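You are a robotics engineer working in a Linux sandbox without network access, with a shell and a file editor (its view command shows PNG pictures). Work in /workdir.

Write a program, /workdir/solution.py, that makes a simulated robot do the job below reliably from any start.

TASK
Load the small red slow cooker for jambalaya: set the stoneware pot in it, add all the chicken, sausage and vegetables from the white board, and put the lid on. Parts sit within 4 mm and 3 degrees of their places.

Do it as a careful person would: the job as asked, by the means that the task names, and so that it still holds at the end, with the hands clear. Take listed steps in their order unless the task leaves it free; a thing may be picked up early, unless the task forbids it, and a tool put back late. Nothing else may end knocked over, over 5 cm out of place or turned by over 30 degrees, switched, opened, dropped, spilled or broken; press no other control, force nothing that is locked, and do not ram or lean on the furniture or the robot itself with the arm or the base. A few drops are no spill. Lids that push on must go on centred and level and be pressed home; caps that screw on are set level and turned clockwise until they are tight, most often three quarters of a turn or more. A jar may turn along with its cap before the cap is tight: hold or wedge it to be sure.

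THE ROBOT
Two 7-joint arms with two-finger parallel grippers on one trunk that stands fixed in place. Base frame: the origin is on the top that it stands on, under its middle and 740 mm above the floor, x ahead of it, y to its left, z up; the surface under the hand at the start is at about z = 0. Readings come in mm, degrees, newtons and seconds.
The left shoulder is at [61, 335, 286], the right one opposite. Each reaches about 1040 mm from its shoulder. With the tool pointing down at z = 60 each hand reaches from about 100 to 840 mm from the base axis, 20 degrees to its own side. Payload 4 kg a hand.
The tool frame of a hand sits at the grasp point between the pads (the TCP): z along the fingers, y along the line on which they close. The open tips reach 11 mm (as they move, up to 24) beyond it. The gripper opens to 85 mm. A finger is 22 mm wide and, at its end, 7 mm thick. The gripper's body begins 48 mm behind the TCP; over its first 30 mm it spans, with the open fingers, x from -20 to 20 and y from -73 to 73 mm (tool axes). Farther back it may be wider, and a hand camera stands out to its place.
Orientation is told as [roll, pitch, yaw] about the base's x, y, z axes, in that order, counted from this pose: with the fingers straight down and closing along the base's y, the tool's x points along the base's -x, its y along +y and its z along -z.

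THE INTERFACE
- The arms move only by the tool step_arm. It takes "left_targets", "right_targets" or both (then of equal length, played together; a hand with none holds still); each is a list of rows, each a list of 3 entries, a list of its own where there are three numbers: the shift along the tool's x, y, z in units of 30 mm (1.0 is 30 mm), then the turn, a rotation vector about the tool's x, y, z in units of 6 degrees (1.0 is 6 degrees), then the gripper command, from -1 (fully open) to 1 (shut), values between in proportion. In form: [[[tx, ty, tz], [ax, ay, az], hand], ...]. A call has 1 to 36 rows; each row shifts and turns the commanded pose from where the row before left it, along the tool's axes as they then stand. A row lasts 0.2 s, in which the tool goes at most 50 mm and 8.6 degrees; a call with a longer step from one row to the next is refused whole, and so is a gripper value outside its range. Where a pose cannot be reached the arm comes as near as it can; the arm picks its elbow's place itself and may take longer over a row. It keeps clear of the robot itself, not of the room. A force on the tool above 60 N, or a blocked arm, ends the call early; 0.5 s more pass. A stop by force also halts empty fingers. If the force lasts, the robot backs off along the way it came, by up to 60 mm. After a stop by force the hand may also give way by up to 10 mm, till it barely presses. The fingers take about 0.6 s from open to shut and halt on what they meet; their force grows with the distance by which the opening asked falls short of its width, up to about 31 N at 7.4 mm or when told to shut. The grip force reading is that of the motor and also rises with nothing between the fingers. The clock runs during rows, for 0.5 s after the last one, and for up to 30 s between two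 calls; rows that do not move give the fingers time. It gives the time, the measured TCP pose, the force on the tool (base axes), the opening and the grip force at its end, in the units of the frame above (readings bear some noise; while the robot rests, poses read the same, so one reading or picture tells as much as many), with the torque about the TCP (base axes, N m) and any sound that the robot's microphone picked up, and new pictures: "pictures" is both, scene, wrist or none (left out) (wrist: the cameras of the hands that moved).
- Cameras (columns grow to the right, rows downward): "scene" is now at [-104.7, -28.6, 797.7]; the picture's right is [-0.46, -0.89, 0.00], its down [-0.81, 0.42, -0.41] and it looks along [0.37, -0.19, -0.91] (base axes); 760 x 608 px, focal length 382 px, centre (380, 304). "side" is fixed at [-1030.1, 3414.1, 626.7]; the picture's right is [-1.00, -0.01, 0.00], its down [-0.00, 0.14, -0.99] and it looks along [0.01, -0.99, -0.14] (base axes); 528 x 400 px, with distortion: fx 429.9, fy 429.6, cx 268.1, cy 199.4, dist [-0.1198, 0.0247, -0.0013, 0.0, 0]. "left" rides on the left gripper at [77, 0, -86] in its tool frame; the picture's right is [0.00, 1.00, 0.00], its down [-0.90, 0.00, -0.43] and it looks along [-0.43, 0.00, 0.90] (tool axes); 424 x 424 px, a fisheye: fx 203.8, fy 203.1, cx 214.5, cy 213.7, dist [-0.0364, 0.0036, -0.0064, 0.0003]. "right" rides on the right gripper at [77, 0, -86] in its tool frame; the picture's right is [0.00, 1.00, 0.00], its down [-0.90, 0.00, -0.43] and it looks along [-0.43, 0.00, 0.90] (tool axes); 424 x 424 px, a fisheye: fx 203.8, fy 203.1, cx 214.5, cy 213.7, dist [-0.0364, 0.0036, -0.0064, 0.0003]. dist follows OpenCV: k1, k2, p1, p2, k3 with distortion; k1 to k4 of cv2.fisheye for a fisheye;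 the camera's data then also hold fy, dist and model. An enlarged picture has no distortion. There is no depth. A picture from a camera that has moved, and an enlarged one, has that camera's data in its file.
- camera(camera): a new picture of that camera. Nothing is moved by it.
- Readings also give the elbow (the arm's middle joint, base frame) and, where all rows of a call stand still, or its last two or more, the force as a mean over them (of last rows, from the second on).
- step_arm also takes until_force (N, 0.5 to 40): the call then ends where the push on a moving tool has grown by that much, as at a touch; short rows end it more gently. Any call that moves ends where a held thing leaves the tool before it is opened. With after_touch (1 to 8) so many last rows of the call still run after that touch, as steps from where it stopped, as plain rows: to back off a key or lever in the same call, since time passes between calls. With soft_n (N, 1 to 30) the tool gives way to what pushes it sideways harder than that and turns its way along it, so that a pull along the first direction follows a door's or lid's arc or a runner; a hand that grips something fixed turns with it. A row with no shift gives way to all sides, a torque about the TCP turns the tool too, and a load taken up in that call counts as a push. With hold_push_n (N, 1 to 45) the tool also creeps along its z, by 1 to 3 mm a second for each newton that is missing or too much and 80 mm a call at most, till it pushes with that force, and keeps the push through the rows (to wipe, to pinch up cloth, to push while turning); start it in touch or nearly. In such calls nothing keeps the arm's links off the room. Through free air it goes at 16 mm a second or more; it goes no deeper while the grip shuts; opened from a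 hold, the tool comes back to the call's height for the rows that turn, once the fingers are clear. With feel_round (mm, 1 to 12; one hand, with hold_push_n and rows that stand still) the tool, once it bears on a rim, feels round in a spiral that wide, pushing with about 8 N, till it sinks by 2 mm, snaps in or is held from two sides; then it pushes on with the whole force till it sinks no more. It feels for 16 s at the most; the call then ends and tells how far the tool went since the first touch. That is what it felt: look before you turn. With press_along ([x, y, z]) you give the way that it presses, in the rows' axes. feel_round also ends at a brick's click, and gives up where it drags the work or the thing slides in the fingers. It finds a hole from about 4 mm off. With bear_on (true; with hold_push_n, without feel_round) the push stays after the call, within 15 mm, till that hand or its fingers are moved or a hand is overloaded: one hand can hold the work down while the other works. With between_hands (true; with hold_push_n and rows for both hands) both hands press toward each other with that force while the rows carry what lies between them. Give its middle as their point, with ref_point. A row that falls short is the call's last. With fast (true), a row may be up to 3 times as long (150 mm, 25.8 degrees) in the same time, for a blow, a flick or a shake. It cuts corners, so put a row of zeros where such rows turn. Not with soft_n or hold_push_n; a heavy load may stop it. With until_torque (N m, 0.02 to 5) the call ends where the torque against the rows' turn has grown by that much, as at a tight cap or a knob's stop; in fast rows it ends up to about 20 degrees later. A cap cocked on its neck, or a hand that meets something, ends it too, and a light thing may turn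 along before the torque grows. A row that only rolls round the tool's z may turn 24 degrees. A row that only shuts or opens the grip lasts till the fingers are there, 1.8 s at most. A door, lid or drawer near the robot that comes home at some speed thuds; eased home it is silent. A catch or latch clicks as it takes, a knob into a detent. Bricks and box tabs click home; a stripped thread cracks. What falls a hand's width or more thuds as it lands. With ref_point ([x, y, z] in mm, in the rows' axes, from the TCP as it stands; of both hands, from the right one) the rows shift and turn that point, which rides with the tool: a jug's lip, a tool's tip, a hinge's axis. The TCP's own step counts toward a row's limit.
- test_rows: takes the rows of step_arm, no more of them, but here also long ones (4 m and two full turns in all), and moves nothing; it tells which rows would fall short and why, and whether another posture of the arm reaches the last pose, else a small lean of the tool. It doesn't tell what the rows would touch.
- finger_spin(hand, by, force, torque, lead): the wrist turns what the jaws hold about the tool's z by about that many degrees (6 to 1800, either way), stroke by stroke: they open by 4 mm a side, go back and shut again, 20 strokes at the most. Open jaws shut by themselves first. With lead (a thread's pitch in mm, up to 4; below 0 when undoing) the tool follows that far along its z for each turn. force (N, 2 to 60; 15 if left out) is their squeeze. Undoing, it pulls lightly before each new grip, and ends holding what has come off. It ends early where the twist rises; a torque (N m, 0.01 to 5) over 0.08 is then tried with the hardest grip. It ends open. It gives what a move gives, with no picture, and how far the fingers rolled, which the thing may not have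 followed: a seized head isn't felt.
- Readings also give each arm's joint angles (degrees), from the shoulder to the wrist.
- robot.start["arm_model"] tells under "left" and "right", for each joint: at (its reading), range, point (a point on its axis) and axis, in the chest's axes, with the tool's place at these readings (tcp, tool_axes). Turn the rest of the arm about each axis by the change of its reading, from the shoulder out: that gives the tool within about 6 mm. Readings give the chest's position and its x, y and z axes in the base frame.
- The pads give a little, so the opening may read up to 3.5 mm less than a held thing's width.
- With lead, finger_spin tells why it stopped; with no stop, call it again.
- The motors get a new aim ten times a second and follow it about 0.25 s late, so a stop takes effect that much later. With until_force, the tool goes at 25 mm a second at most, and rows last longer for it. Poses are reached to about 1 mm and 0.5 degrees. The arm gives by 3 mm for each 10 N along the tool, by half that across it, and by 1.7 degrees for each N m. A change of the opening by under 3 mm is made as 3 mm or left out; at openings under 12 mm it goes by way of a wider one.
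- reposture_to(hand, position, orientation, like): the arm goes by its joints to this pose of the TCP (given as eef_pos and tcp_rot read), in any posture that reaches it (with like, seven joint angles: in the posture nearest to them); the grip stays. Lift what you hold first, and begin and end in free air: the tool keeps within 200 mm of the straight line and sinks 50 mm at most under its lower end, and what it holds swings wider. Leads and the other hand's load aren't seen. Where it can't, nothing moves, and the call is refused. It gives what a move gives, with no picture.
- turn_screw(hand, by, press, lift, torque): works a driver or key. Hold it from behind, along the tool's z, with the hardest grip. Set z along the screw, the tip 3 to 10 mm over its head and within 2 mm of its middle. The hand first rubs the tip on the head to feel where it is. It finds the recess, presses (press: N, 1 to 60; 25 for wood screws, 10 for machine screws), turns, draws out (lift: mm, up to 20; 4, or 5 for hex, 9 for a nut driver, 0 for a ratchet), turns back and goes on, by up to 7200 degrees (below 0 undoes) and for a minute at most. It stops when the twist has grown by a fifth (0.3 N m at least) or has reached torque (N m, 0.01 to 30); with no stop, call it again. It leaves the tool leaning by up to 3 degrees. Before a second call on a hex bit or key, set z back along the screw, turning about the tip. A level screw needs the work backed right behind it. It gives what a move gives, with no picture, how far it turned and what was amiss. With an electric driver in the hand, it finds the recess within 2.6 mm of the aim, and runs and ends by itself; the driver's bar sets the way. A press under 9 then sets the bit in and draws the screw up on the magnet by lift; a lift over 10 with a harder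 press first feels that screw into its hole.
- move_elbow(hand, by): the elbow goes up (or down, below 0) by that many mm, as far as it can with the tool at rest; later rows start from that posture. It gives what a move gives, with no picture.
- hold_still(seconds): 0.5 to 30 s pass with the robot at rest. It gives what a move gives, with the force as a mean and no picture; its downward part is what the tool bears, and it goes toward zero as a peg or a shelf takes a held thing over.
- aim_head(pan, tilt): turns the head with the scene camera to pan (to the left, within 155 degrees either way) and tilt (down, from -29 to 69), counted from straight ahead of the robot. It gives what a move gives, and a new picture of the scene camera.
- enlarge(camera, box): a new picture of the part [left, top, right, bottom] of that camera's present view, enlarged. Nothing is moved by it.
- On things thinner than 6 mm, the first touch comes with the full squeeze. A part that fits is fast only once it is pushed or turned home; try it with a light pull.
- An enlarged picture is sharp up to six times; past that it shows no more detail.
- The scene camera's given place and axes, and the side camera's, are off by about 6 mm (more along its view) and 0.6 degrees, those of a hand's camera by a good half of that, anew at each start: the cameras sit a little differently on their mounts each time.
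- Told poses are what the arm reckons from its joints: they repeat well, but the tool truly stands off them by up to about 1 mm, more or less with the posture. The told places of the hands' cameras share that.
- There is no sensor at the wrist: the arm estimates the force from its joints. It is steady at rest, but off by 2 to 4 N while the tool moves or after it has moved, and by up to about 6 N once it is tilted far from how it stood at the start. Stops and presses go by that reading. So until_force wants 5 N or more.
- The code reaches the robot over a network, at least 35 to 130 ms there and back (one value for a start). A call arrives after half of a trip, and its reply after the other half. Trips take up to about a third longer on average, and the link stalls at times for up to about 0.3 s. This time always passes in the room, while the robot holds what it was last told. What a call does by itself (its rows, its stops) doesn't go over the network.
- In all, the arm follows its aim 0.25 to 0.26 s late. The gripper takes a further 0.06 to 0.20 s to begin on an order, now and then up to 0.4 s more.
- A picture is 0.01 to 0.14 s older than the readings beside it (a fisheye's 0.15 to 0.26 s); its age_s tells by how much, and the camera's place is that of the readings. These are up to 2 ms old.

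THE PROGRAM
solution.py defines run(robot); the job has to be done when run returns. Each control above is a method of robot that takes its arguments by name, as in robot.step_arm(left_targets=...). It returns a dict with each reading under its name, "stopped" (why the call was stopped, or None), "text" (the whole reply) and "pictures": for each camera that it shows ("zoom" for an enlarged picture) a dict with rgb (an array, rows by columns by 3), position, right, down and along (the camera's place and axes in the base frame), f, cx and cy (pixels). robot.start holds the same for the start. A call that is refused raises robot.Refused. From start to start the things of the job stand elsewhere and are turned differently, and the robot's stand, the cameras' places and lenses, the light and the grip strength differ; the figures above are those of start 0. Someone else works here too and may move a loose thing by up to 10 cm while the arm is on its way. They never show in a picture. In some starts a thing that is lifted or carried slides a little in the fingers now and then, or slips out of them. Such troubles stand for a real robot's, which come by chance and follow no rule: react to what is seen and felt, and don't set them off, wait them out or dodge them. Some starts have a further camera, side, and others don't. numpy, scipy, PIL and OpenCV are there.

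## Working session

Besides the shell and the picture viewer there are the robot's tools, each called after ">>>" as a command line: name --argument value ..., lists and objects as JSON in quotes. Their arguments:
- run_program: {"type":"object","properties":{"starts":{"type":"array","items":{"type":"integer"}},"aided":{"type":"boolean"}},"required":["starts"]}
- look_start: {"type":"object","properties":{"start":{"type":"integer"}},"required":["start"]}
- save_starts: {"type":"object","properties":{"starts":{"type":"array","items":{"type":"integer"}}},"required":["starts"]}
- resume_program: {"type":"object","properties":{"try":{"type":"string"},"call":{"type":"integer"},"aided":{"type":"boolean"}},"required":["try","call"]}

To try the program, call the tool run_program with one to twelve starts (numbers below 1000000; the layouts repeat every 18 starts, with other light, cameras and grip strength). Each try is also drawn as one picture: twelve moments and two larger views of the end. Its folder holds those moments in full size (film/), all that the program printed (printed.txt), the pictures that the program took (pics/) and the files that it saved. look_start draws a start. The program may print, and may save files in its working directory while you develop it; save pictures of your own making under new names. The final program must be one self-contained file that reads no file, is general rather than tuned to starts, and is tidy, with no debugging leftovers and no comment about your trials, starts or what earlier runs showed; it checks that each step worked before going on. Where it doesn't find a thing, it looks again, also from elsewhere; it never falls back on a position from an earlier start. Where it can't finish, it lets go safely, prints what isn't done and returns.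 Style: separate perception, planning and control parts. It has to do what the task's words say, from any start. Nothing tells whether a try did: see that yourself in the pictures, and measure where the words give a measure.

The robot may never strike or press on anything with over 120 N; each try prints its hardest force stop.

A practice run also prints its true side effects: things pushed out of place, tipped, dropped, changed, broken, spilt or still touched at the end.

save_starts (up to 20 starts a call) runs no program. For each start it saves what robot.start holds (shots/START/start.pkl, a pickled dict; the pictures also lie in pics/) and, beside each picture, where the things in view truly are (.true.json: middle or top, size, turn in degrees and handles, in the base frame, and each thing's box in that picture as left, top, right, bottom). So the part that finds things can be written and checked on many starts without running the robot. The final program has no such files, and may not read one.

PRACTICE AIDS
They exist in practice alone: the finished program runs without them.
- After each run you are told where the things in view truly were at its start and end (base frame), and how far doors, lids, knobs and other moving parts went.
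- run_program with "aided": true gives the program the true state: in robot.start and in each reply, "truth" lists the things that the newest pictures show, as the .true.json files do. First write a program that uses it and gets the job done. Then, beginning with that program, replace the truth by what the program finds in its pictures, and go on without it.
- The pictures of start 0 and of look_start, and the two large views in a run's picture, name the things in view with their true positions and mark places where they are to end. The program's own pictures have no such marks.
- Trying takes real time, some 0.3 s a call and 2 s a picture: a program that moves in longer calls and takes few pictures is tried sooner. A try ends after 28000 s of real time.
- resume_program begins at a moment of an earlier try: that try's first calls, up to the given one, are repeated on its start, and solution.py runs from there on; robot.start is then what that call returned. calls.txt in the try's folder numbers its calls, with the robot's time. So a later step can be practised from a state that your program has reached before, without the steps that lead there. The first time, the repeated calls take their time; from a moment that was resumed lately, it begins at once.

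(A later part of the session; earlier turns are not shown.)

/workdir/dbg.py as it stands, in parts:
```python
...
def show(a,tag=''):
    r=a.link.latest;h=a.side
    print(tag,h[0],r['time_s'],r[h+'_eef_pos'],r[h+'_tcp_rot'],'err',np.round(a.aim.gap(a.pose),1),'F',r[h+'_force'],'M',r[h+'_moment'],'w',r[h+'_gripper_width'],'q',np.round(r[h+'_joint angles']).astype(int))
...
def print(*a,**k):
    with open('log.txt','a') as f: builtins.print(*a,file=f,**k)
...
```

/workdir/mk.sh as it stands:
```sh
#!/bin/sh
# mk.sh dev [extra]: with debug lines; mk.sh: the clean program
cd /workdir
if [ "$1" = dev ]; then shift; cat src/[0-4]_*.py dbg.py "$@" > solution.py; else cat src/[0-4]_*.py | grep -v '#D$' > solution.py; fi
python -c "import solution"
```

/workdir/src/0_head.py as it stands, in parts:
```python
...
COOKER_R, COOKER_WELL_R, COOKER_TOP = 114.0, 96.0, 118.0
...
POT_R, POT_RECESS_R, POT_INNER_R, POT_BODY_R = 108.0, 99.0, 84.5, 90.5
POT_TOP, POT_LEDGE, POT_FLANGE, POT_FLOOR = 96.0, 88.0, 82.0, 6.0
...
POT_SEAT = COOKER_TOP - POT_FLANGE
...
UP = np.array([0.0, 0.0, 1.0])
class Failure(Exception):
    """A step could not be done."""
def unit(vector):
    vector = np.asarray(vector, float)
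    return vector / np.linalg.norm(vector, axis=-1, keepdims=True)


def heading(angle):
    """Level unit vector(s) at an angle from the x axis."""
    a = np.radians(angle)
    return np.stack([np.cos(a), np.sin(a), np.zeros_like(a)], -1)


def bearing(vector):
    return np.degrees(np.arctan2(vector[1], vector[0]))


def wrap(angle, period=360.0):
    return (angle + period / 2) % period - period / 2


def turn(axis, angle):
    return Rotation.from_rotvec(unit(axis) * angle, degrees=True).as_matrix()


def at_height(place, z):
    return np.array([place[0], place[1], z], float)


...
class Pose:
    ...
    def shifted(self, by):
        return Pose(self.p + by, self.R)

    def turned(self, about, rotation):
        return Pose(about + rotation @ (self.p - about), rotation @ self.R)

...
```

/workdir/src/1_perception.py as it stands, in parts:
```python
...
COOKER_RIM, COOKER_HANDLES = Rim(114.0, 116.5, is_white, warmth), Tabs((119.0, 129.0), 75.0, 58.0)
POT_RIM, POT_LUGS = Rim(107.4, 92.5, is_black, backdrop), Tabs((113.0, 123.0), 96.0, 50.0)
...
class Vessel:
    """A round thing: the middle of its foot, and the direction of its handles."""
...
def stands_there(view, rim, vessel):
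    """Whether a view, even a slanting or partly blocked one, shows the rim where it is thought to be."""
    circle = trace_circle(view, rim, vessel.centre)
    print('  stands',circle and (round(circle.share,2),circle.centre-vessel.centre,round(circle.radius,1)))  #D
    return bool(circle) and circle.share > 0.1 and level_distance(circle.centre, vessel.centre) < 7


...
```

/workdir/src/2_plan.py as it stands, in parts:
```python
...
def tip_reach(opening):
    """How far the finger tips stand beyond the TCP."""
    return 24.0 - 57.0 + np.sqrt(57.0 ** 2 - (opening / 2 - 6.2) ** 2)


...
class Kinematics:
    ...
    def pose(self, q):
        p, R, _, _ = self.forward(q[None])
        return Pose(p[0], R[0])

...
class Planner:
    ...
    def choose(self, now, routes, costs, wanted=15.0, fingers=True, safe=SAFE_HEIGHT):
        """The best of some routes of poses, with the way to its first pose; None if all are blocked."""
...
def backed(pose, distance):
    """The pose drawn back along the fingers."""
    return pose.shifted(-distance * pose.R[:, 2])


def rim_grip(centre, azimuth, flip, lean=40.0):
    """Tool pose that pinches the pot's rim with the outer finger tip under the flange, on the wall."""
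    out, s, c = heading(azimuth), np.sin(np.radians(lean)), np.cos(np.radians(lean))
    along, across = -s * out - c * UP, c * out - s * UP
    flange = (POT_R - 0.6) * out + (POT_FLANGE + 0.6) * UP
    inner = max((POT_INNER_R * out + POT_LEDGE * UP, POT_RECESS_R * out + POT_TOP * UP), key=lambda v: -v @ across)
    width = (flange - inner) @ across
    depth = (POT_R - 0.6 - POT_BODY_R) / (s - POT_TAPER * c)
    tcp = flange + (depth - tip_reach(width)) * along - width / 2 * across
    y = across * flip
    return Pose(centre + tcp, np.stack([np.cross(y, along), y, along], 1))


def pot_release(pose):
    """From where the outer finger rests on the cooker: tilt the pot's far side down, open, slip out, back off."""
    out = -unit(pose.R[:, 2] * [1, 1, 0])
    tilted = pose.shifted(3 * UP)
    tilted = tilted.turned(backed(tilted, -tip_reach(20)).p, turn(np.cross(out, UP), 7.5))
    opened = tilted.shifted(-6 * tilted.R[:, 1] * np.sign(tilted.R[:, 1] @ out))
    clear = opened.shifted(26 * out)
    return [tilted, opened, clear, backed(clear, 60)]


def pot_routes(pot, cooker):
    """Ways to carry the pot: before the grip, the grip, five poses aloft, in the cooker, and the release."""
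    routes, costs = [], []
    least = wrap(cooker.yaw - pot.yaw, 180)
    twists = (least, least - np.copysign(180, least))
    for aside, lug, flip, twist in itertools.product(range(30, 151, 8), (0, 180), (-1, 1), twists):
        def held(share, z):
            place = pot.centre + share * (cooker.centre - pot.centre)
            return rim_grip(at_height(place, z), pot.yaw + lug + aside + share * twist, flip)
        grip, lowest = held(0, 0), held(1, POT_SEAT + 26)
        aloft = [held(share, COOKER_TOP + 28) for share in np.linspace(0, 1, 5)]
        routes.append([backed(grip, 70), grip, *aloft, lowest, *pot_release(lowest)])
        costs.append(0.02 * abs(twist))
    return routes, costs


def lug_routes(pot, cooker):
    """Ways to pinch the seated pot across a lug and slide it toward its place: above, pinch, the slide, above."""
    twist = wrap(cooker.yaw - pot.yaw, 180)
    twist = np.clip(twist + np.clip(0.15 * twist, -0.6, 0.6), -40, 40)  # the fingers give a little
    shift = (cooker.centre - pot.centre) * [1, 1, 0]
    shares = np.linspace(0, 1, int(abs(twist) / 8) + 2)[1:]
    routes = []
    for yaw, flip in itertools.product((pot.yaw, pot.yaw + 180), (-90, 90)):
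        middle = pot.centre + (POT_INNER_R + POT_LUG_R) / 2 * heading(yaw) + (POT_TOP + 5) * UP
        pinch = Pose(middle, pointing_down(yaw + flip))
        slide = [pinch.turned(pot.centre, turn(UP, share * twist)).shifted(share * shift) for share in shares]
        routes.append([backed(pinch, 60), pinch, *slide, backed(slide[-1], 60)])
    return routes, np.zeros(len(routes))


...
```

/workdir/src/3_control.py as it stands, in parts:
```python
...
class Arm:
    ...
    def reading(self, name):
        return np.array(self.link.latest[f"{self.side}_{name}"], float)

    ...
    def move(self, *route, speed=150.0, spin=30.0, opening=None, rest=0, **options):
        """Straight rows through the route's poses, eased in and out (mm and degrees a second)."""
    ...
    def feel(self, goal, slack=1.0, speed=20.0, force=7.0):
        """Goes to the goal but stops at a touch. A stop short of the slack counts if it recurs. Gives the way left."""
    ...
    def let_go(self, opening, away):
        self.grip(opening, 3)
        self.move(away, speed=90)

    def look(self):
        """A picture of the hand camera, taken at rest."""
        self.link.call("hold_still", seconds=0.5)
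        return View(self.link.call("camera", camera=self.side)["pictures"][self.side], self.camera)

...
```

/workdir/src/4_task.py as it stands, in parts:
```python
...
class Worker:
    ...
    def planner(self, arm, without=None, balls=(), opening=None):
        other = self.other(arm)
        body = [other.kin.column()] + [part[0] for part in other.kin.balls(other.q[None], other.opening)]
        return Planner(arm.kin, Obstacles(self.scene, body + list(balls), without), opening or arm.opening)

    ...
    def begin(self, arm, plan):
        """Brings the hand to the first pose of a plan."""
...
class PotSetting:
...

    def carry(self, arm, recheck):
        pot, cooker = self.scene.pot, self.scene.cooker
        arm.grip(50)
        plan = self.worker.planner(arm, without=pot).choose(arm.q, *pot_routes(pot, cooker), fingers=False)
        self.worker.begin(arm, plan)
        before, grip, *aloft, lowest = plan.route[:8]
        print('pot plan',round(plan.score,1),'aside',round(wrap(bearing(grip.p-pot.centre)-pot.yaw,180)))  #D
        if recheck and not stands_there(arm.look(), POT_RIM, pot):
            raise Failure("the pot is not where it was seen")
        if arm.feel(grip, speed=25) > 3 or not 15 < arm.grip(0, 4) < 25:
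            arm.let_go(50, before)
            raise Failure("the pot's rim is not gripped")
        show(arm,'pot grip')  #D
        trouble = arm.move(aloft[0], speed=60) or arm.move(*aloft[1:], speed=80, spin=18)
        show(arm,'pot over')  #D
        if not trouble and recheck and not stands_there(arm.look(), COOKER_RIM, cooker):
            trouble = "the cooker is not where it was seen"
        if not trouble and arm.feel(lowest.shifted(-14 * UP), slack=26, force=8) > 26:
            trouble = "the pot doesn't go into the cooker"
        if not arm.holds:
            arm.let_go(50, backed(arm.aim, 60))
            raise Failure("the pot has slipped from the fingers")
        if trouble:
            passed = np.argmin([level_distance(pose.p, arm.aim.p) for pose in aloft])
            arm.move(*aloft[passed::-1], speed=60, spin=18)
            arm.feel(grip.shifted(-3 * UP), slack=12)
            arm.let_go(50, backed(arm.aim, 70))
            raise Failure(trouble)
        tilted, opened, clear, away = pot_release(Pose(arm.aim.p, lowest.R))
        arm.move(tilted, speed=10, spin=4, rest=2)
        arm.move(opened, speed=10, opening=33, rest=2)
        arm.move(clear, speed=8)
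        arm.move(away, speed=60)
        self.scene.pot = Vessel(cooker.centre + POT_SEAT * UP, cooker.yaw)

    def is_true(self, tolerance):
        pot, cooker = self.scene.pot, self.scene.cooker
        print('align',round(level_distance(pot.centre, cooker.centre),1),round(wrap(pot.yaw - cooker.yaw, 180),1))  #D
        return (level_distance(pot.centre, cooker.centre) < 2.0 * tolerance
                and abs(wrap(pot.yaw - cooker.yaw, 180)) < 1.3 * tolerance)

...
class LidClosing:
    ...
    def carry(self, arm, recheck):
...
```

```bash
cd /workdir && python - <<'E'
import re
p='src/2_plan.py';s=open(p).read()
s=s.replace('''def rim_grip(centre, azimuth, flip, lean=40.0):
    """Tool pose that pinches the pot's rim with the outer finger tip under the flange, on the wall."""
    out, s, c = heading(azimuth), np.sin(np.radians(lean)), np.cos(np.radians(lean))
    along, across = -s * out - c * UP, c * out - s * UP
    flange = (POT_R - 0.6) * out + (POT_FLANGE + 0.6) * UP
    inner = max((POT_INNER_R * out + POT_LEDGE * UP, POT_RECESS_R * out + POT_TOP * UP), key=lambda v: -v @ across)
    width = (flange - inner) @ across
''','''def rim_grip(centre, azimuth, flip, lean=25.0):
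    """Tool pose that pinches the pot's rim with the outer finger tip far down on the wall, which keeps the pot level."""
    out, s, c = heading(azimuth), np.sin(np.radians(lean)), np.cos(np.radians(lean))
    along, across = -s * out - c * UP, c * out - s * UP
    flange = (POT_R - 0.6) * out + (POT_FLANGE + 0.6) * UP
    width = (flange - POT_INNER_R * out - POT_LEDGE * UP) @ across
''')
a=s.index('def pot_release');b=s.index('def lug_routes')
s=s[:a]+'''def pot_release(pose):
    """Lowers the pot from where the outer finger meets the cooker.

    The far side is tilted down onto its seat, the fingers open, and the near side slides down the outer
    finger as that leans back and draws out.
    """
    out = -unit(pose.R[:, 2] * [1, 1, 0])
    side, axis = np.sign(pose.R[:, 1] @ out), np.cross(out, UP)
    tip = backed(pose, -tip_reach(20)).p + 9 * side * pose.R[:, 1]
    tilted = pose.turned(tip, turn(axis, 13.5)).shifted(3 * UP)
    opened = tilted.shifted(2 * UP - 7 * side * tilted.R[:, 1])
    leaned = opened.turned(tip + 5 * UP, turn(axis, -26))
    clear = leaned.shifted(26 * out)
    return [tilted, opened, leaned, clear, backed(clear, 55)]


def pot_routes(pot, cooker):
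    """Ways to carry the pot: before the grip, the grip, just lifted, five poses aloft, in the cooker, the release."""
    routes, costs = [], []
    least = wrap(cooker.yaw - pot.yaw, 180)
    twists = (least, least - np.copysign(180, least))
    for aside, lug, flip, twist in itertools.product(range(30, 151, 8), (0, 180), (-1, 1), twists):
        def held(share, z):
            place = pot.centre + share * (cooker.centre - pot.centre)
            return rim_grip(at_height(place, z), pot.yaw + lug + aside + share * twist, flip)
        grip, lowest = held(0, 0), held(1, POT_SEAT + 44)
        aloft = [held(share, COOKER_TOP + 32) for share in np.linspace(0, 1, 5)]
        routes.append([backed(grip, 90), grip, held(0, 30), *aloft, lowest, *pot_release(lowest)])
        costs.append(0.02 * abs(twist))
    return routes, costs


'''+s[b:]
open(p,'w').write(s)
p='src/4_task.py';s=open(p).read()
a=s.index('    def carry(self, arm, recheck):\n        pot, cooker');b=s.index('    def is_true')
s=s[:a]+'''    def carry(self, arm, recheck):
        pot, cooker = self.scene.pot, self.scene.cooker
        arm.grip(50)
        plan = self.worker.planner(arm, without=pot).choose(arm.q, *pot_routes(pot, cooker), fingers=False)
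        self.worker.begin(arm, plan)
        before, grip, *aloft, lowest = plan.route[:9]
        print('pot plan',round(plan.score,1),'aside',round(wrap(bearing(grip.p-pot.centre)-pot.yaw,180)))  #D
        if recheck and not stands_there(arm.look(), POT_RIM, pot):
            raise Failure("the pot is not where it was seen")
        if arm.feel(grip, speed=25) > 3 or not 15 < arm.grip(0, 4) < 25:
            arm.let_go(50, before)
            raise Failure("the pot's rim is not gripped")
        show(arm,f'pot grip {arm.reading("grasp_force")}')  #D
        passed, trouble = [], None
        while aloft and not trouble:
            passed.append(aloft.pop(0))
            trouble = arm.move(passed[-1], speed=60, spin=18)
            print('   carry',arm.width,arm.reading('force'))  #D
            if not trouble and not 15 < arm.width < 25:
                trouble = "the pot sags in the fingers"
        show(arm,'pot over')  #D
        if not trouble and recheck and not stands_there(arm.look(), COOKER_RIM, cooker):
            trouble = "the cooker is not where it was seen"
        if not trouble and arm.feel(lowest.shifted(-12 * UP), slack=22, force=8) > 22:
            trouble = "the pot doesn't go into the cooker"
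        if not arm.holds:
            arm.let_go(50, backed(arm.aim, 80))
            raise Failure("the pot has slipped from the fingers")
        if trouble:
            arm.move(*passed[::-1], speed=60, spin=18)
            arm.feel(grip.shifted(-3 * UP), slack=12)
            arm.let_go(50, backed(arm.aim, 90))
            raise Failure(trouble)
        tilted, opened, leaned, clear, away = pot_release(Pose(arm.aim.p, lowest.R))
        arm.move(tilted, speed=10, spin=4, rest=2)
        arm.move(opened, speed=10, opening=34, rest=2)
        arm.move(leaned, clear, speed=8, spin=5)
        arm.move(away, speed=60)
        self.scene.pot = Vessel(cooker.centre + POT_SEAT * UP, cooker.yaw)

'''+s[b:]
open(p,'w').write(s)
E
cat t1.py; cat lay.py
```

```text
from off import *
ims=[];good=[];bad=[]
for d in RUNS:
    s,V,T=loadrun(d);k=tr(T,'slow cooker')[0];kc=at_height(k['centre'],0)+8*heading(k['yaw']-90);p=tr(T,'stoneware')[0]
    F=food(T);S=[v for v in V if v.tag in('start','survey')];W=find_walls(S)
    st=start(s);cols=[Kinematics(st,h).column() for h in SIDES]
    ob=Obstacles(*W,[(a,b) for a,b in find_leaflets(S,W[0]) if a[1]<400],[(kc,0,116,120),(np.array(p['centre']),0,112,100)],cols)
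    for v in V:
        if v.tag=='start':continue
        for pc in find_pieces(v,Grid.around(v.eye,min(340,v.eye[2]*.8),2.),15):
            if pc.kind!='onion' or ob.distance(np.linspace(pc.centre,v.eye,40)[:30]).min()<0: continue
            ok=level_distance(pc.centre,tr(T,'onion')[0]['centre'])<14
            G=Grid.around(pc.centre,40,1.);a=v.sample(G.points(15));r=np.linalg.norm(G.points(15)-pc.centre,axis=2)
            i=np.nanmedian(a[r<8],0);o=a[(r>22)&(r<27)]
            (good if ok else bad).append([i[1]-np.nanmedian(o[:,1]),np.nanmean(np.abs(o[:,2]-i[2])>.06),np.nanstd(a[r<8][:,2]),i[0]-np.nanpercentile(o[:,0],30),cv2.contourArea(pc.outline)/1000])
            if not ok: ims.append(paint(a))
np.set_printoptions(precision=3)
print(np.percentile(good,[0,3,10,50,90,100],axis=0),len(good));print(np.array(bad))
ims+=[ims[0]*0]*(-len(ims)%12);im=np.vstack([np.hstack(ims[i:i+12]) for i in range(0,len(ims),12)]);cv2.imwrite('v/a.png',cv2.resize(im,None,fx=1.5,fy=1.5))
import json,glob,pickle,numpy as np
def things(s):
    T={}
    for f in sorted(glob.glob(f'shots/{s}/pics/*.true.json')):
        for t in json.load(open(f))['things']:
            T[(t['name'],tuple(t.get('centre',t.get('top',[]))))]=t
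    return list(T.values())
if __name__=='__main__':
  for s in range(18):
    T=things(s);st=pickle.load(open(f'shots/{s}/start.pkl','rb'))
    g=lambda n:[(int(t['centre'][0]),int(t['centre'][1]),int(t['yaw'])) for t in T if n in t['name'] and 'size' in t]
    F=np.array([t['centre'] for t in T if t['name'].split()[-1] in('piece','chunk','wedge')])
    print(s,'pot',g('stoneware'),'ck',g('slow cooker'),'lid',g('small glass'),'bd',g('board'),'leaf',g('leaflet'),len(F),'x',F[:,0].min(),F[:,0].max(),'y',F[:,1].min(),F[:,1].max(),'L',np.round(st['left_eef_pos']),'R',np.round(st['right_eef_pos']))
```

```bash
cd /workdir && ./mk.sh dev
```

```text
(no output)
```

>>> run_program --starts '[0,1,2,3,4,6,7,8]' --aided true

```text
start 0: the program ran to its end; ended at 708 s after 424 calls; force stops 0; side effects: none; picture: runs/020_start0/film.png
truly, at the start (base frame, mm): small red slow cooker middle [306.0, -190.0, 59.0], turned -90.0 degrees; black stoneware pot middle [286.0, -476.0, 48.0], turned -84.0 degrees; chicken piece middle [333.0, 53.0, 20.0], turned -175.0 degrees; chicken piece middle [307.0, 1.0, 20.0], turned -146.0 degrees; tomato chunk middle [336.0, 107.0, 18.0], turned 9.0 degrees; tomato chunk middle [240.0, 5.0, 18.0], turned 173.0 degrees; celery piece middle [84.0, 42.0, 9.0], turned 159.0 degrees; celery piece middle [49.0, 135.0, 9.0], turned 154.0 degrees; bell pepper piece middle [221.0, 131.0, 17.0], turned 9.0 degrees; onion wedge middle [420.0, 147.0, 10.0], turned 121.0 degrees; sausage piece middle [151.0, 111.0, 17.0], turned 82.0 degrees; sausage piece middle [390.0, 207.0, 12.0], turned -101.0 degrees; sausage piece middle [244.0, 178.0, 20.0], turned -101.0 degrees; small glass lid middle [504.0, -46.0,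 26.0], turned -95.0 degrees; jambalaya leaflet middle [561.0, -405.0, 133.0], turned -86.0 degrees; white cutting board middle [256.0, 98.0, 4.0], turned -90.0 degrees
truly, at the end (base frame, mm): small red slow cooker middle [306.0, -190.0, 59.0], turned -90.0 degrees; black stoneware pot middle [298.0, -189.0, 84.0], turned -90.0 degrees; chicken piece middle [323.0, -145.0, 54.0], turned 126.0 degrees; chicken piece middle [344.0, -190.0, 57.0], turned -114.0 degrees; tomato chunk middle [251.0, -172.0, 52.0], turned -30.0 degrees; tomato chunk middle [314.0, -164.0, 79.0], turned 148.0 degrees; celery piece middle [319.0, -185.0, 58.0], turned -116.0 degrees; celery piece middle [293.0, -158.0, 66.0], turned 79.0 degrees; bell pepper piece middle [259.0, -230.0, 51.0], turned -41.0 degrees; onion wedge middle [336.0, -242.0, 51.0], turned 38.0 degrees; sausage piece middle [282.0, -190.0, 54.0], turned 76.0 degrees; sausage piece middle [272.0, -146.0, 54.0], turned -161.0 degrees; sausage piece middle [310.0, -210.0, 54.0], turned -177.0 degrees; small glass lid middle [298.0, -188.0, 150.0], turned -95.0 degrees; jambalaya leaflet middle [561.0, -405.0, 133.0], turned -86.0 degrees; cooked shrimp middle [219.0, 475.0, 16.0], turned -20.0 degrees
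truly, parts that move: small cooker dial turns from 0 (shut) to 180 (open) degrees: 0 at the start, 0 to 0 on the way, 0 at the end

start 1: the program crashed; ended at 456 s after 270 calls; force stops 0; side effects: none; picture: runs/020_start1/film.png
truly, at the start (base frame, mm): small red slow cooker middle [356.0, -140.0, 59.0], turned -90.0 degrees; black stoneware pot middle [320.0, -481.0, 48.0], turned -138.0 degrees; chicken piece middle [358.0, 97.0, 20.0], turned 115.0 degrees; chicken piece middle [262.0, 32.0, 20.0], turned 78.0 degrees; tomato chunk middle [469.0, 212.0, 10.0], turned -81.0 degrees; tomato chunk middle [372.0, 170.0, 18.0], turned -26.0 degrees; celery piece middle [269.0, 108.0, 17.0], turned 108.0 degrees; celery piece middle [315.0, 300.0, 14.0], turned 143.0 degrees; bell pepper piece middle [144.0, 157.0, 9.0], turned -33.0 degrees; onion wedge middle [138.0, 90.0, 10.0], turned -171.0 degrees; sausage piece middle [159.0, 9.0, 12.0], turned 48.0 degrees; sausage piece middle [177.0, -172.0, 12.0], turned 61.0 degrees; sausage piece middle [102.0, 229.0, 12.0], turned -134.0 degrees; small glass lid middle [567.0, 5.0, 26.0], turned -99.0 degrees; small cooker dial middle [227.0, -140.0, 49.0], turned to 0.0 degrees (shut 0.0, open 180.0); jambalaya leaflet middle [634.0, -331.0, 133.0], turned -90.0 degrees
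truly, at the end (base frame, mm): small red slow cooker middle [356.0, -140.0, 59.0], turned -90.0 degrees; black stoneware pot middle [349.0, -139.0, 84.0], turned -90.0 degrees; chicken piece middle [334.0, -121.0, 54.0], turned 121.0 degrees; chicken piece middle [399.0, -140.0, 54.0], turned -2.0 degrees; tomato chunk middle [469.0, 212.0, 10.0], turned -81.0 degrees; tomato chunk middle [372.0, 170.0, 18.0], turned -26.0 degrees; celery piece middle [269.0, 108.0, 17.0], turned 108.0 degrees; celery piece middle [315.0, 300.0, 14.0], turned 143.0 degrees; bell pepper piece middle [298.0, -140.0, 72.0], turned 0.0 degrees; onion wedge middle [301.0, -135.0, 52.0], turned -150.0 degrees; sausage piece middle [373.0, -97.0, 54.0], turned -16.0 degrees; sausage piece middle [334.0, -161.0, 54.0], turned 112.0 degrees; sausage piece middle [379.0, -192.0, 54.0], turned -148.0 degrees; small glass lid middle [567.0, 5.0, 26.0], turned -99.0 degrees; white cutting board middle [319.0, 137.0, 4.0], turned -90.0 degrees; small cooker dial middle [227.0, -140.0, 49.0], turned to 0.0 degrees (shut 0.0, open 180.0)
truly, parts that move: small cooker dial turns from 0 (shut) to 180 (open) degrees: 0 at the start, 0 to 0 on the way, 0 at the end
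solution.py:1554: RuntimeWarning: invalid value encountered in arccos
  print('  grasp',piece.centre,'slant',round(piece.slant),'score',round(plan.score,1),'width',round(width),'tcp',grip.p,'lean',round(np.degrees(np.arccos(-grip.R[2,2]))));check(self.worker,'piece',piece)  #D
Traceback (most recent call last):
  File "solution.py", line 1683, in run
    food.add_all()
    ~~~~~~~~~~~~^^
  File "solution.py", line 1462, in add_all
    self.add_listed([kind])
    ~~~~~~~~~~~~~~~^^^^^^^^
  File "solution.py", line 1488, in add_listed
    self.add(piece, kinds, tries)
    ~~~~~~~~^^^^^^^^^^^^^^^^^^^^^
  File "solution.py", line 1728, in _logged
    try: _add(self,*a)
         ~~~~^^^^^^^^^
  File "solution.py", line 1501, in add
    route = self.pick(arm, piece, tries)
  File "solution.py", line 1554, in pick
    print('  grasp',piece.centre,'slant',round(piece.slant),'score',round(plan.score,1),'width',round(width),'tcp',grip.p,'lean',round(np.degrees(np.arccos(-grip.R[2,2]))));check(self.worker,'piece',piece)  #D
                                                                                                                                 ~~~~~^^^^^^^^^^^^^^^^^^^^^^^^^^^^^^^^^^^^^
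ValueError: cannot convert float NaN to integer

start 2: the program ran to its end; ended at 691 s after 417 calls; force stops 0; side effects: none; picture: runs/020_start2/film.png
truly, at the start (base frame, mm): small red slow cooker middle [304.0, -391.0, 59.0], turned -83.0 degrees; black stoneware pot middle [242.0, -705.0, 48.0], turned -7.0 degrees; chicken piece middle [112.0, -51.0, 12.0], turned 10.0 degrees; chicken piece middle [110.0, -236.0, 12.0], turned 31.0 degrees; tomato chunk middle [475.0, -31.0, 10.0], turned -91.0 degrees; tomato chunk middle [372.0, -9.0, 18.0], turned 81.0 degrees; celery piece middle [44.0, -160.0, 9.0], turned -65.0 degrees; celery piece middle [370.0, -81.0, 17.0], turned 139.0 degrees; bell pepper piece middle [286.0, -155.0, 17.0], turned -51.0 degrees; onion wedge middle [308.0, -76.0, 18.0], turned 137.0 degrees; sausage piece middle [289.0, -12.0, 20.0], turned -147.0 degrees; sausage piece middle [157.0, 42.0, 12.0], turned -97.0 degrees; sausage piece middle [217.0, -93.0, 20.0], turned -65.0 degrees; small glass lid middle [555.0, -243.0, 26.0], turned -90.0 degrees; small cooker dial middle [176.0, -408.0, 49.0], turned to 0.0 degrees (shut 0.0, open 180.0); shrimp platter leaflet middle [642.0, 85.0, 133.0], turned -90.0 degrees
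truly, at the end (base frame, mm): small red slow cooker middle [304.0, -391.0, 59.0], turned -82.0 degrees; black stoneware pot middle [296.0, -392.0, 84.0], turned -82.0 degrees; chicken piece middle [307.0, -415.0, 54.0], turned -89.0 degrees; chicken piece middle [357.0, -391.0, 54.0], turned -1.0 degrees; tomato chunk middle [330.0, -398.0, 72.0], turned -177.0 degrees; tomato chunk middle [301.0, -359.0, 78.0], turned 2.0 degrees; celery piece middle [317.0, -432.0, 79.0], turned -148.0 degrees; onion wedge middle [321.0, -380.0, 58.0], turned 17.0 degrees; sausage piece middle [261.0, -353.0, 56.0], turned -45.0 degrees; sausage piece middle [281.0, -375.0, 56.0], turned 140.0 degrees; sausage piece middle [321.0, -349.0, 54.0], turned 164.0 degrees; small glass lid middle [296.0, -393.0, 150.0], turned -90.0 degrees; small cooker dial middle [176.0, -408.0, 49.0], turned to 0.0 degrees (shut 0.0, open 180.0); blue shrimp platter middle [368.0, 480.0, 12.0], turned -90.0 degrees
truly, parts that move: small cooker dial turns from 0 (shut) to 180 (open) degrees: 0 at the start, 0 to 0 on the way, 0 at the end

start 3: the program crashed; ended at 193 s after 111 calls; force stops 0; side effects: none; picture: runs/020_start3/film.png
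truly, at the start (base frame, mm): small red slow cooker middle [264.0, -250.0, 59.0], turned -86.0 degrees; black stoneware pot middle [265.0, -552.0, 48.0], turned -100.0 degrees; chicken piece middle [198.0, -63.0, 20.0], turned 152.0 degrees; chicken piece middle [334.0, 127.0, 20.0], turned -157.0 degrees; tomato chunk middle [274.0, 4.0, 18.0], turned 18.0 degrees; tomato chunk middle [423.0, 145.0, 10.0], turned -81.0 degrees; celery piece middle [187.0, 5.0, 17.0], turned 144.0 degrees; celery piece middle [252.0, 197.0, 13.0], turned -108.0 degrees; bell pepper piece middle [433.0, 85.0, 9.0], turned 118.0 degrees; onion wedge middle [44.0, -142.0, 10.0], turned 40.0 degrees; sausage piece middle [108.0, 53.0, 12.0], turned -92.0 degrees; sausage piece middle [343.0, 18.0, 20.0], turned 120.0 degrees; sausage piece middle [317.0, 183.0, 17.0], turned 116.0 degrees; small glass lid middle [509.0, -95.0, 26.0], turned -81.0 degrees; jambalaya leaflet middle [579.0, -447.0, 133.0], turned -85.0 degrees; white cutting board middle [256.0, 48.0, 4.0], turned -90.0 degrees
truly, at the end (base frame, mm): small red slow cooker middle [264.0, -250.0, 59.0], turned -86.0 degrees; black stoneware pot middle [256.0, -251.0, 84.0], turned -87.0 degrees; chicken piece middle [308.0, -252.0, 54.0], turned 179.0 degrees; chicken piece middle [334.0, 127.0, 20.0], turned -157.0 degrees; tomato chunk middle [274.0, 4.0, 18.0], turned 18.0 degrees; tomato chunk middle [423.0, 145.0, 10.0], turned -81.0 degrees; celery piece middle [187.0, 5.0, 17.0], turned 144.0 degrees; celery piece middle [252.0, 197.0, 13.0], turned -108.0 degrees; bell pepper piece middle [433.0, 85.0, 9.0], turned 118.0 degrees; onion wedge middle [44.0, -142.0, 10.0], turned 40.0 degrees; sausage piece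 middle [108.0, 53.0, 12.0], turned -92.0 degrees; sausage piece middle [343.0, 18.0, 20.0], turned 120.0 degrees; sausage piece middle [317.0, 183.0, 17.0], turned 116.0 degrees; small glass lid middle [509.0, -95.0, 26.0], turned -81.0 degrees; white cutting board middle [256.0, 48.0, 4.0], turned -90.0 degrees; cooked shrimp middle [309.0, 259.0, 16.0], turned -10.0 degrees
truly, parts that move: small cooker dial turns from 0 (shut) to 180 (open) degrees: 0 at the start, 0 to 0 on the way, 0 at the end
solution.py:1554: RuntimeWarning: invalid value encountered in arccos
  print('  grasp',piece.centre,'slant',round(piece.slant),'score',round(plan.score,1),'width',round(width),'tcp',grip.p,'lean',round(np.degrees(np.arccos(-grip.R[2,2]))));check(self.worker,'piece',piece)  #D
Traceback (most recent call last):
  File "solution.py", line 1683, in run
    food.add_all()
    ~~~~~~~~~~~~^^
  File "solution.py", line 1462, in add_all
    self.add_listed([kind])
    ~~~~~~~~~~~~~~~^^^^^^^^
  File "solution.py", line 1488, in add_listed
    self.add(piece, kinds, tries)
    ~~~~~~~~^^^^^^^^^^^^^^^^^^^^^
  File "solution.py", line 1728, in _logged
    try: _add(self,*a)
         ~~~~^^^^^^^^^
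  File "solution.py", line 1501, in add
    route = self.pick(arm, piece, tries)
  File "solution.py", line 1554, in pick
    print('  grasp',piece.centre,'slant',round(piece.slant),'score',round(plan.score,1),'width',round(width),'tcp',grip.p,'lean',round(np.degrees(np.arccos(-grip.R[2,2]))));check(self.worker,'piece',piece)  #D
                                                                                                                                 ~~~~~^^^^^^^^^^^^^^^^^^^^^^^^^^^^^^^^^^^^^
ValueError: cannot convert float NaN to integer

start 4: the program ran to its end; ended at 832 s after 488 calls; force stops 0; side effects: none; picture: runs/020_start4/film.png
truly, at the start (base frame, mm): small red slow cooker middle [356.0, -290.0, 59.0], turned -90.0 degrees; black stoneware pot middle [368.0, -611.0, 48.0], turned 26.0 degrees; chicken piece middle [505.0, 79.0, 12.0], turned -125.0 degrees; chicken piece middle [75.0, 91.0, 12.0], turned 89.0 degrees; tomato chunk middle [130.0, 200.0, 10.0], turned 83.0 degrees; tomato chunk middle [105.0, -101.0, 10.0], turned -60.0 degrees; celery piece middle [318.0, 143.0, 9.0], turned 97.0 degrees; celery piece middle [172.0, -258.0, 9.0], turned -1.0 degrees; bell pepper piece middle [178.0, -68.0, 9.0], turned -2.0 degrees; onion wedge middle [372.0, -27.0, 18.0], turned 30.0 degrees; sausage piece middle [294.0, -50.0, 20.0], turned 90.0 degrees; sausage piece middle [412.0, 115.0, 16.0], turned 128.0 degrees; sausage piece middle [294.0, 0.0, 20.0], turned 64.0 degrees; small glass lid middle [548.0, -149.0, 26.0], turned -100.0 degrees; jambalaya leaflet middle [642.0, -490.0, 133.0], turned -90.0 degrees; shrimp platter leaflet middle [642.0, 185.0, 133.0], turned -90.0 degrees
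truly, at the end (base frame, mm): small red slow cooker middle [356.0, -290.0, 59.0], turned -90.0 degrees; black stoneware pot middle [348.0, -289.0, 84.0], turned 90.0 degrees; chicken piece middle [371.0, -248.0, 54.0], turned -122.0 degrees; chicken piece middle [320.0, -290.0, 54.0], turned 1.0 degrees; tomato chunk middle [413.0, -291.0, 56.0], turned 94.0 degrees; tomato chunk middle [347.0, -316.0, 57.0], turned 34.0 degrees; celery piece middle [317.0, 144.0, 9.0], turned 90.0 degrees; celery piece middle [338.0, -268.0, 64.0], turned 28.0 degrees; bell pepper piece middle [323.0, -244.0, 72.0], turned -60.0 degrees; sausage piece middle [373.0, -290.0, 54.0], turned 29.0 degrees; sausage piece middle [373.0, -327.0, 54.0], turned 62.0 degrees; sausage piece middle [323.0, -332.0, 54.0], turned 32.0 degrees; small glass lid middle [548.0, -149.0, 26.0], turned -100.0 degrees; blue shrimp platter middle [368.0, 580.0, 12.0], turned -90.0 degrees; cooked shrimp middle [269.0, 375.0, 16.0], turned -20.0 degrees
truly, parts that move: small cooker dial turns from 0 (shut) to 180 (open) degrees: 0 at the start, 0 to 0 on the way, 0 at the end

start 6: the program ran to its end; ended at 924 s after 556 calls; force stops 0; side effects: none; picture: runs/020_start6/film.png
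truly, at the start (base frame, mm): small red slow cooker middle [306.0, -240.0, 59.0], turned -90.0 degrees; black stoneware pot middle [263.0, -520.0, 48.0], turned 11.0 degrees; chicken piece middle [165.0, 113.0, 20.0], turned -58.0 degrees; chicken piece middle [417.0, 168.0, 12.0], turned 123.0 degrees; tomato chunk middle [300.0, -74.0, 18.0], turned 97.0 degrees; tomato chunk middle [92.0, -33.0, 10.0], turned 65.0 degrees; celery piece middle [232.0, -53.0, 17.0], turned 49.0 degrees; celery piece middle [98.0, 196.0, 9.0], turned 39.0 degrees; bell pepper piece middle [449.0, 106.0, 9.0], turned 134.0 degrees; onion wedge middle [103.0, 25.0, 10.0], turned -88.0 degrees; sausage piece middle [241.0, 6.0, 20.0], turned -115.0 degrees; sausage piece middle [93.0, -147.0, 12.0], turned -33.0 degrees; sausage piece middle [8.0, 120.0, 12.0], turned 89.0 degrees; small glass lid middle [541.0, -111.0, 26.0], turned -87.0 degrees; shrimp platter leaflet middle [592.0, 235.0, 133.0], turned -90.0 degrees; cooked shrimp middle [399.0, 259.0, 16.0], turned -5.0 degrees
truly, at the end (base frame, mm): small red slow cooker middle [306.0, -240.0, 59.0], turned -90.0 degrees; black stoneware pot middle [298.0, -240.0, 84.0], turned 90.0 degrees; tomato chunk middle [329.0, -189.0, 77.0], turned 63.0 degrees; tomato chunk middle [362.0, -241.0, 57.0], turned 87.0 degrees; celery piece middle [298.0, -178.0, 65.0], turned -41.0 degrees; celery piece middle [319.0, -224.0, 76.0], turned 76.0 degrees; bell pepper piece middle [285.0, -220.0, 75.0], turned 150.0 degrees; onion wedge middle [317.0, -256.0, 71.0], turned -96.0 degrees; sausage piece middle [299.0, -241.0, 54.0], turned -133.0 degrees; sausage piece middle [333.0, -241.0, 54.0], turned -80.0 degrees; sausage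 piece middle [323.0, -285.0, 54.0], turned 15.0 degrees; small glass lid middle [299.0, -241.0, 150.0], turned -87.0 degrees; cooked shrimp middle [219.0, 425.0, 16.0], turned -20.0 degrees; blue shrimp platter middle [318.0, 630.0, 12.0], turned -90.0 degrees; small cooker dial middle [177.0, -240.0, 49.0], turned to 0.0 degrees (shut 0.0, open 180.0); cooked shrimp middle [218.0, 342.0, 16.0], turned 20.0 degrees
truly, parts that move: small cooker dial turns from 0 (shut) to 180 (open) degrees: 0 at the start, 0 to 0 on the way, 0 at the end

start 7: the program ran to its end; ended at 914 s after 524 calls; force stops 0; side effects: none; picture: runs/020_start7/film.png
truly, at the start (base frame, mm): small red slow cooker middle [356.0, -190.0, 59.0], turned -90.0 degrees; black stoneware pot middle [264.0, -494.0, 48.0], turned 106.0 degrees; chicken piece middle [248.0, 259.0, 17.0], turned -91.0 degrees; chicken piece middle [379.0, 82.0, 20.0], turned 100.0 degrees; tomato chunk middle [504.0, 150.0, 10.0], turned -42.0 degrees; tomato chunk middle [130.0, -141.0, 10.0], turned -179.0 degrees; celery piece middle [387.0, 243.0, 13.0], turned -156.0 degrees; celery piece middle [296.0, 201.0, 17.0], turned -107.0 degrees; bell pepper piece middle [154.0, 35.0, 9.0], turned -114.0 degrees; onion wedge middle [245.0, 130.0, 18.0], turned 126.0 degrees; sausage piece middle [118.0, 207.0, 12.0], turned 13.0 degrees; sausage piece middle [83.0, 28.0, 12.0], turned -48.0 degrees; sausage piece middle [185.0, 36.0, 14.0], turned -93.0 degrees; small glass lid middle [539.0, -57.0, 26.0], turned -92.0 degrees; cooked shrimp middle [436.0, 314.0, 16.0], turned -6.0 degrees; cooked shrimp middle [346.0, 315.0, 16.0], turned -11.0 degrees
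truly, at the end (base frame, mm): small red slow cooker middle [356.0, -190.0, 59.0], turned -90.0 degrees; black stoneware pot middle [349.0, -190.0, 84.0], turned 90.0 degrees; chicken piece middle [377.0, -190.0, 54.0], turned -180.0 degrees; chicken piece middle [373.0, -148.0, 54.0], turned 60.0 degrees; tomato chunk middle [385.0, -248.0, 76.0], turned 145.0 degrees; tomato chunk middle [367.0, -217.0, 72.0], turned 72.0 degrees; celery piece middle [361.0, -167.0, 75.0], turned -180.0 degrees; celery piece middle [324.0, -233.0, 51.0], turned 60.0 degrees; bell pepper piece middle [301.0, -191.0, 51.0], turned -63.0 degrees; onion wedge middle [369.0, -233.0, 52.0], turned -35.0 degrees; sausage piece middle [337.0, -169.0, 54.0], turned -80.0 degrees; sausage piece middle [342.0, -202.0, 54.0], turned -35.0 degrees; sausage piece middle [323.0, -146.0, 56.0], turned -150.0 degrees; small glass lid middle [349.0, -191.0, 150.0], turned -92.0 degrees; cooked shrimp middle [258.0, 481.0, 16.0], turned -21.0 degrees; jambalaya leaflet middle [616.0, -400.0, 133.0], turned -96.0 degrees
truly, parts that move: small cooker dial turns from 0 (shut) to 180 (open) degrees: 0 at the start, 0 to 0 on the way, 0 at the end

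start 8: the program ran to its end; ended at 1226 s after 717 calls; force stops 0; side effects: none; picture: runs/020_start8/film.png
truly, at the start (base frame, mm): small red slow cooker middle [356.0, -290.0, 59.0], turned -90.0 degrees; black stoneware pot middle [217.0, -573.0, 48.0], turned -170.0 degrees; chicken piece middle [467.0, 14.0, 12.0], turned 139.0 degrees; chicken piece middle [137.0, -130.0, 12.0], turned 5.0 degrees; tomato chunk middle [462.0, 94.0, 10.0], turned -177.0 degrees; tomato chunk middle [392.0, -59.0, 18.0], turned -89.0 degrees; celery piece middle [363.0, 83.0, 17.0], turned 4.0 degrees; celery piece middle [146.0, 130.0, 9.0], turned 53.0 degrees; bell pepper piece middle [124.0, -53.0, 9.0], turned -143.0 degrees; onion wedge middle [143.0, -195.0, 10.0], turned 98.0 degrees; sausage piece middle [214.0, 51.0, 20.0], turned -95.0 degrees; sausage piece middle [357.0, 27.0, 20.0], turned -28.0 degrees; sausage piece middle [195.0, -252.0, 12.0], turned 69.0 degrees; small glass lid middle [574.0, -150.0, 26.0], turned -95.0 degrees; shrimp platter leaflet middle [642.0, 185.0, 133.0], turned -90.0 degrees; jambalaya leaflet middle [606.0, -487.0, 133.0], turned -93.0 degrees
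truly, at the end (base frame, mm): small red slow cooker middle [356.0, -290.0, 59.0], turned -90.0 degrees; black stoneware pot middle [348.0, -291.0, 84.0], turned -90.0 degrees; chicken piece middle [404.0, -292.0, 54.0], turned 0.0 degrees; tomato chunk middle [355.0, -316.0, 68.0], turned -179.0 degrees; celery piece middle [336.0, -313.0, 51.0], turned -89.0 degrees; celery piece middle [375.0, -337.0, 51.0], turned -60.0 degrees; onion wedge middle [361.0, -265.0, 62.0], turned 46.0 degrees; sausage piece middle [372.0, -292.0, 54.0], turned -158.0 degrees; small glass lid middle [348.0, -291.0, 150.0], turned -95.0 degrees; blue shrimp platter middle [368.0, 580.0, 12.0], turned -90.0 degrees; cooked shrimp middle [269.0, 375.0, 16.0], turned -20.0 degrees; cooked shrimp middle [360.0, 375.0, 16.0], turned -30.0 degrees; cooked shrimp middle [268.0, 292.0, 16.0], turned 20.0 degrees; cocktail sauce cup middle [448.0, 373.0, 26.0], turned -90.0 degrees
truly, parts that move: small cooker dial turns from 0 (shut) to 180 (open) degrees: 0 at the start, 0 to 0 on the way, 0 at the end
```

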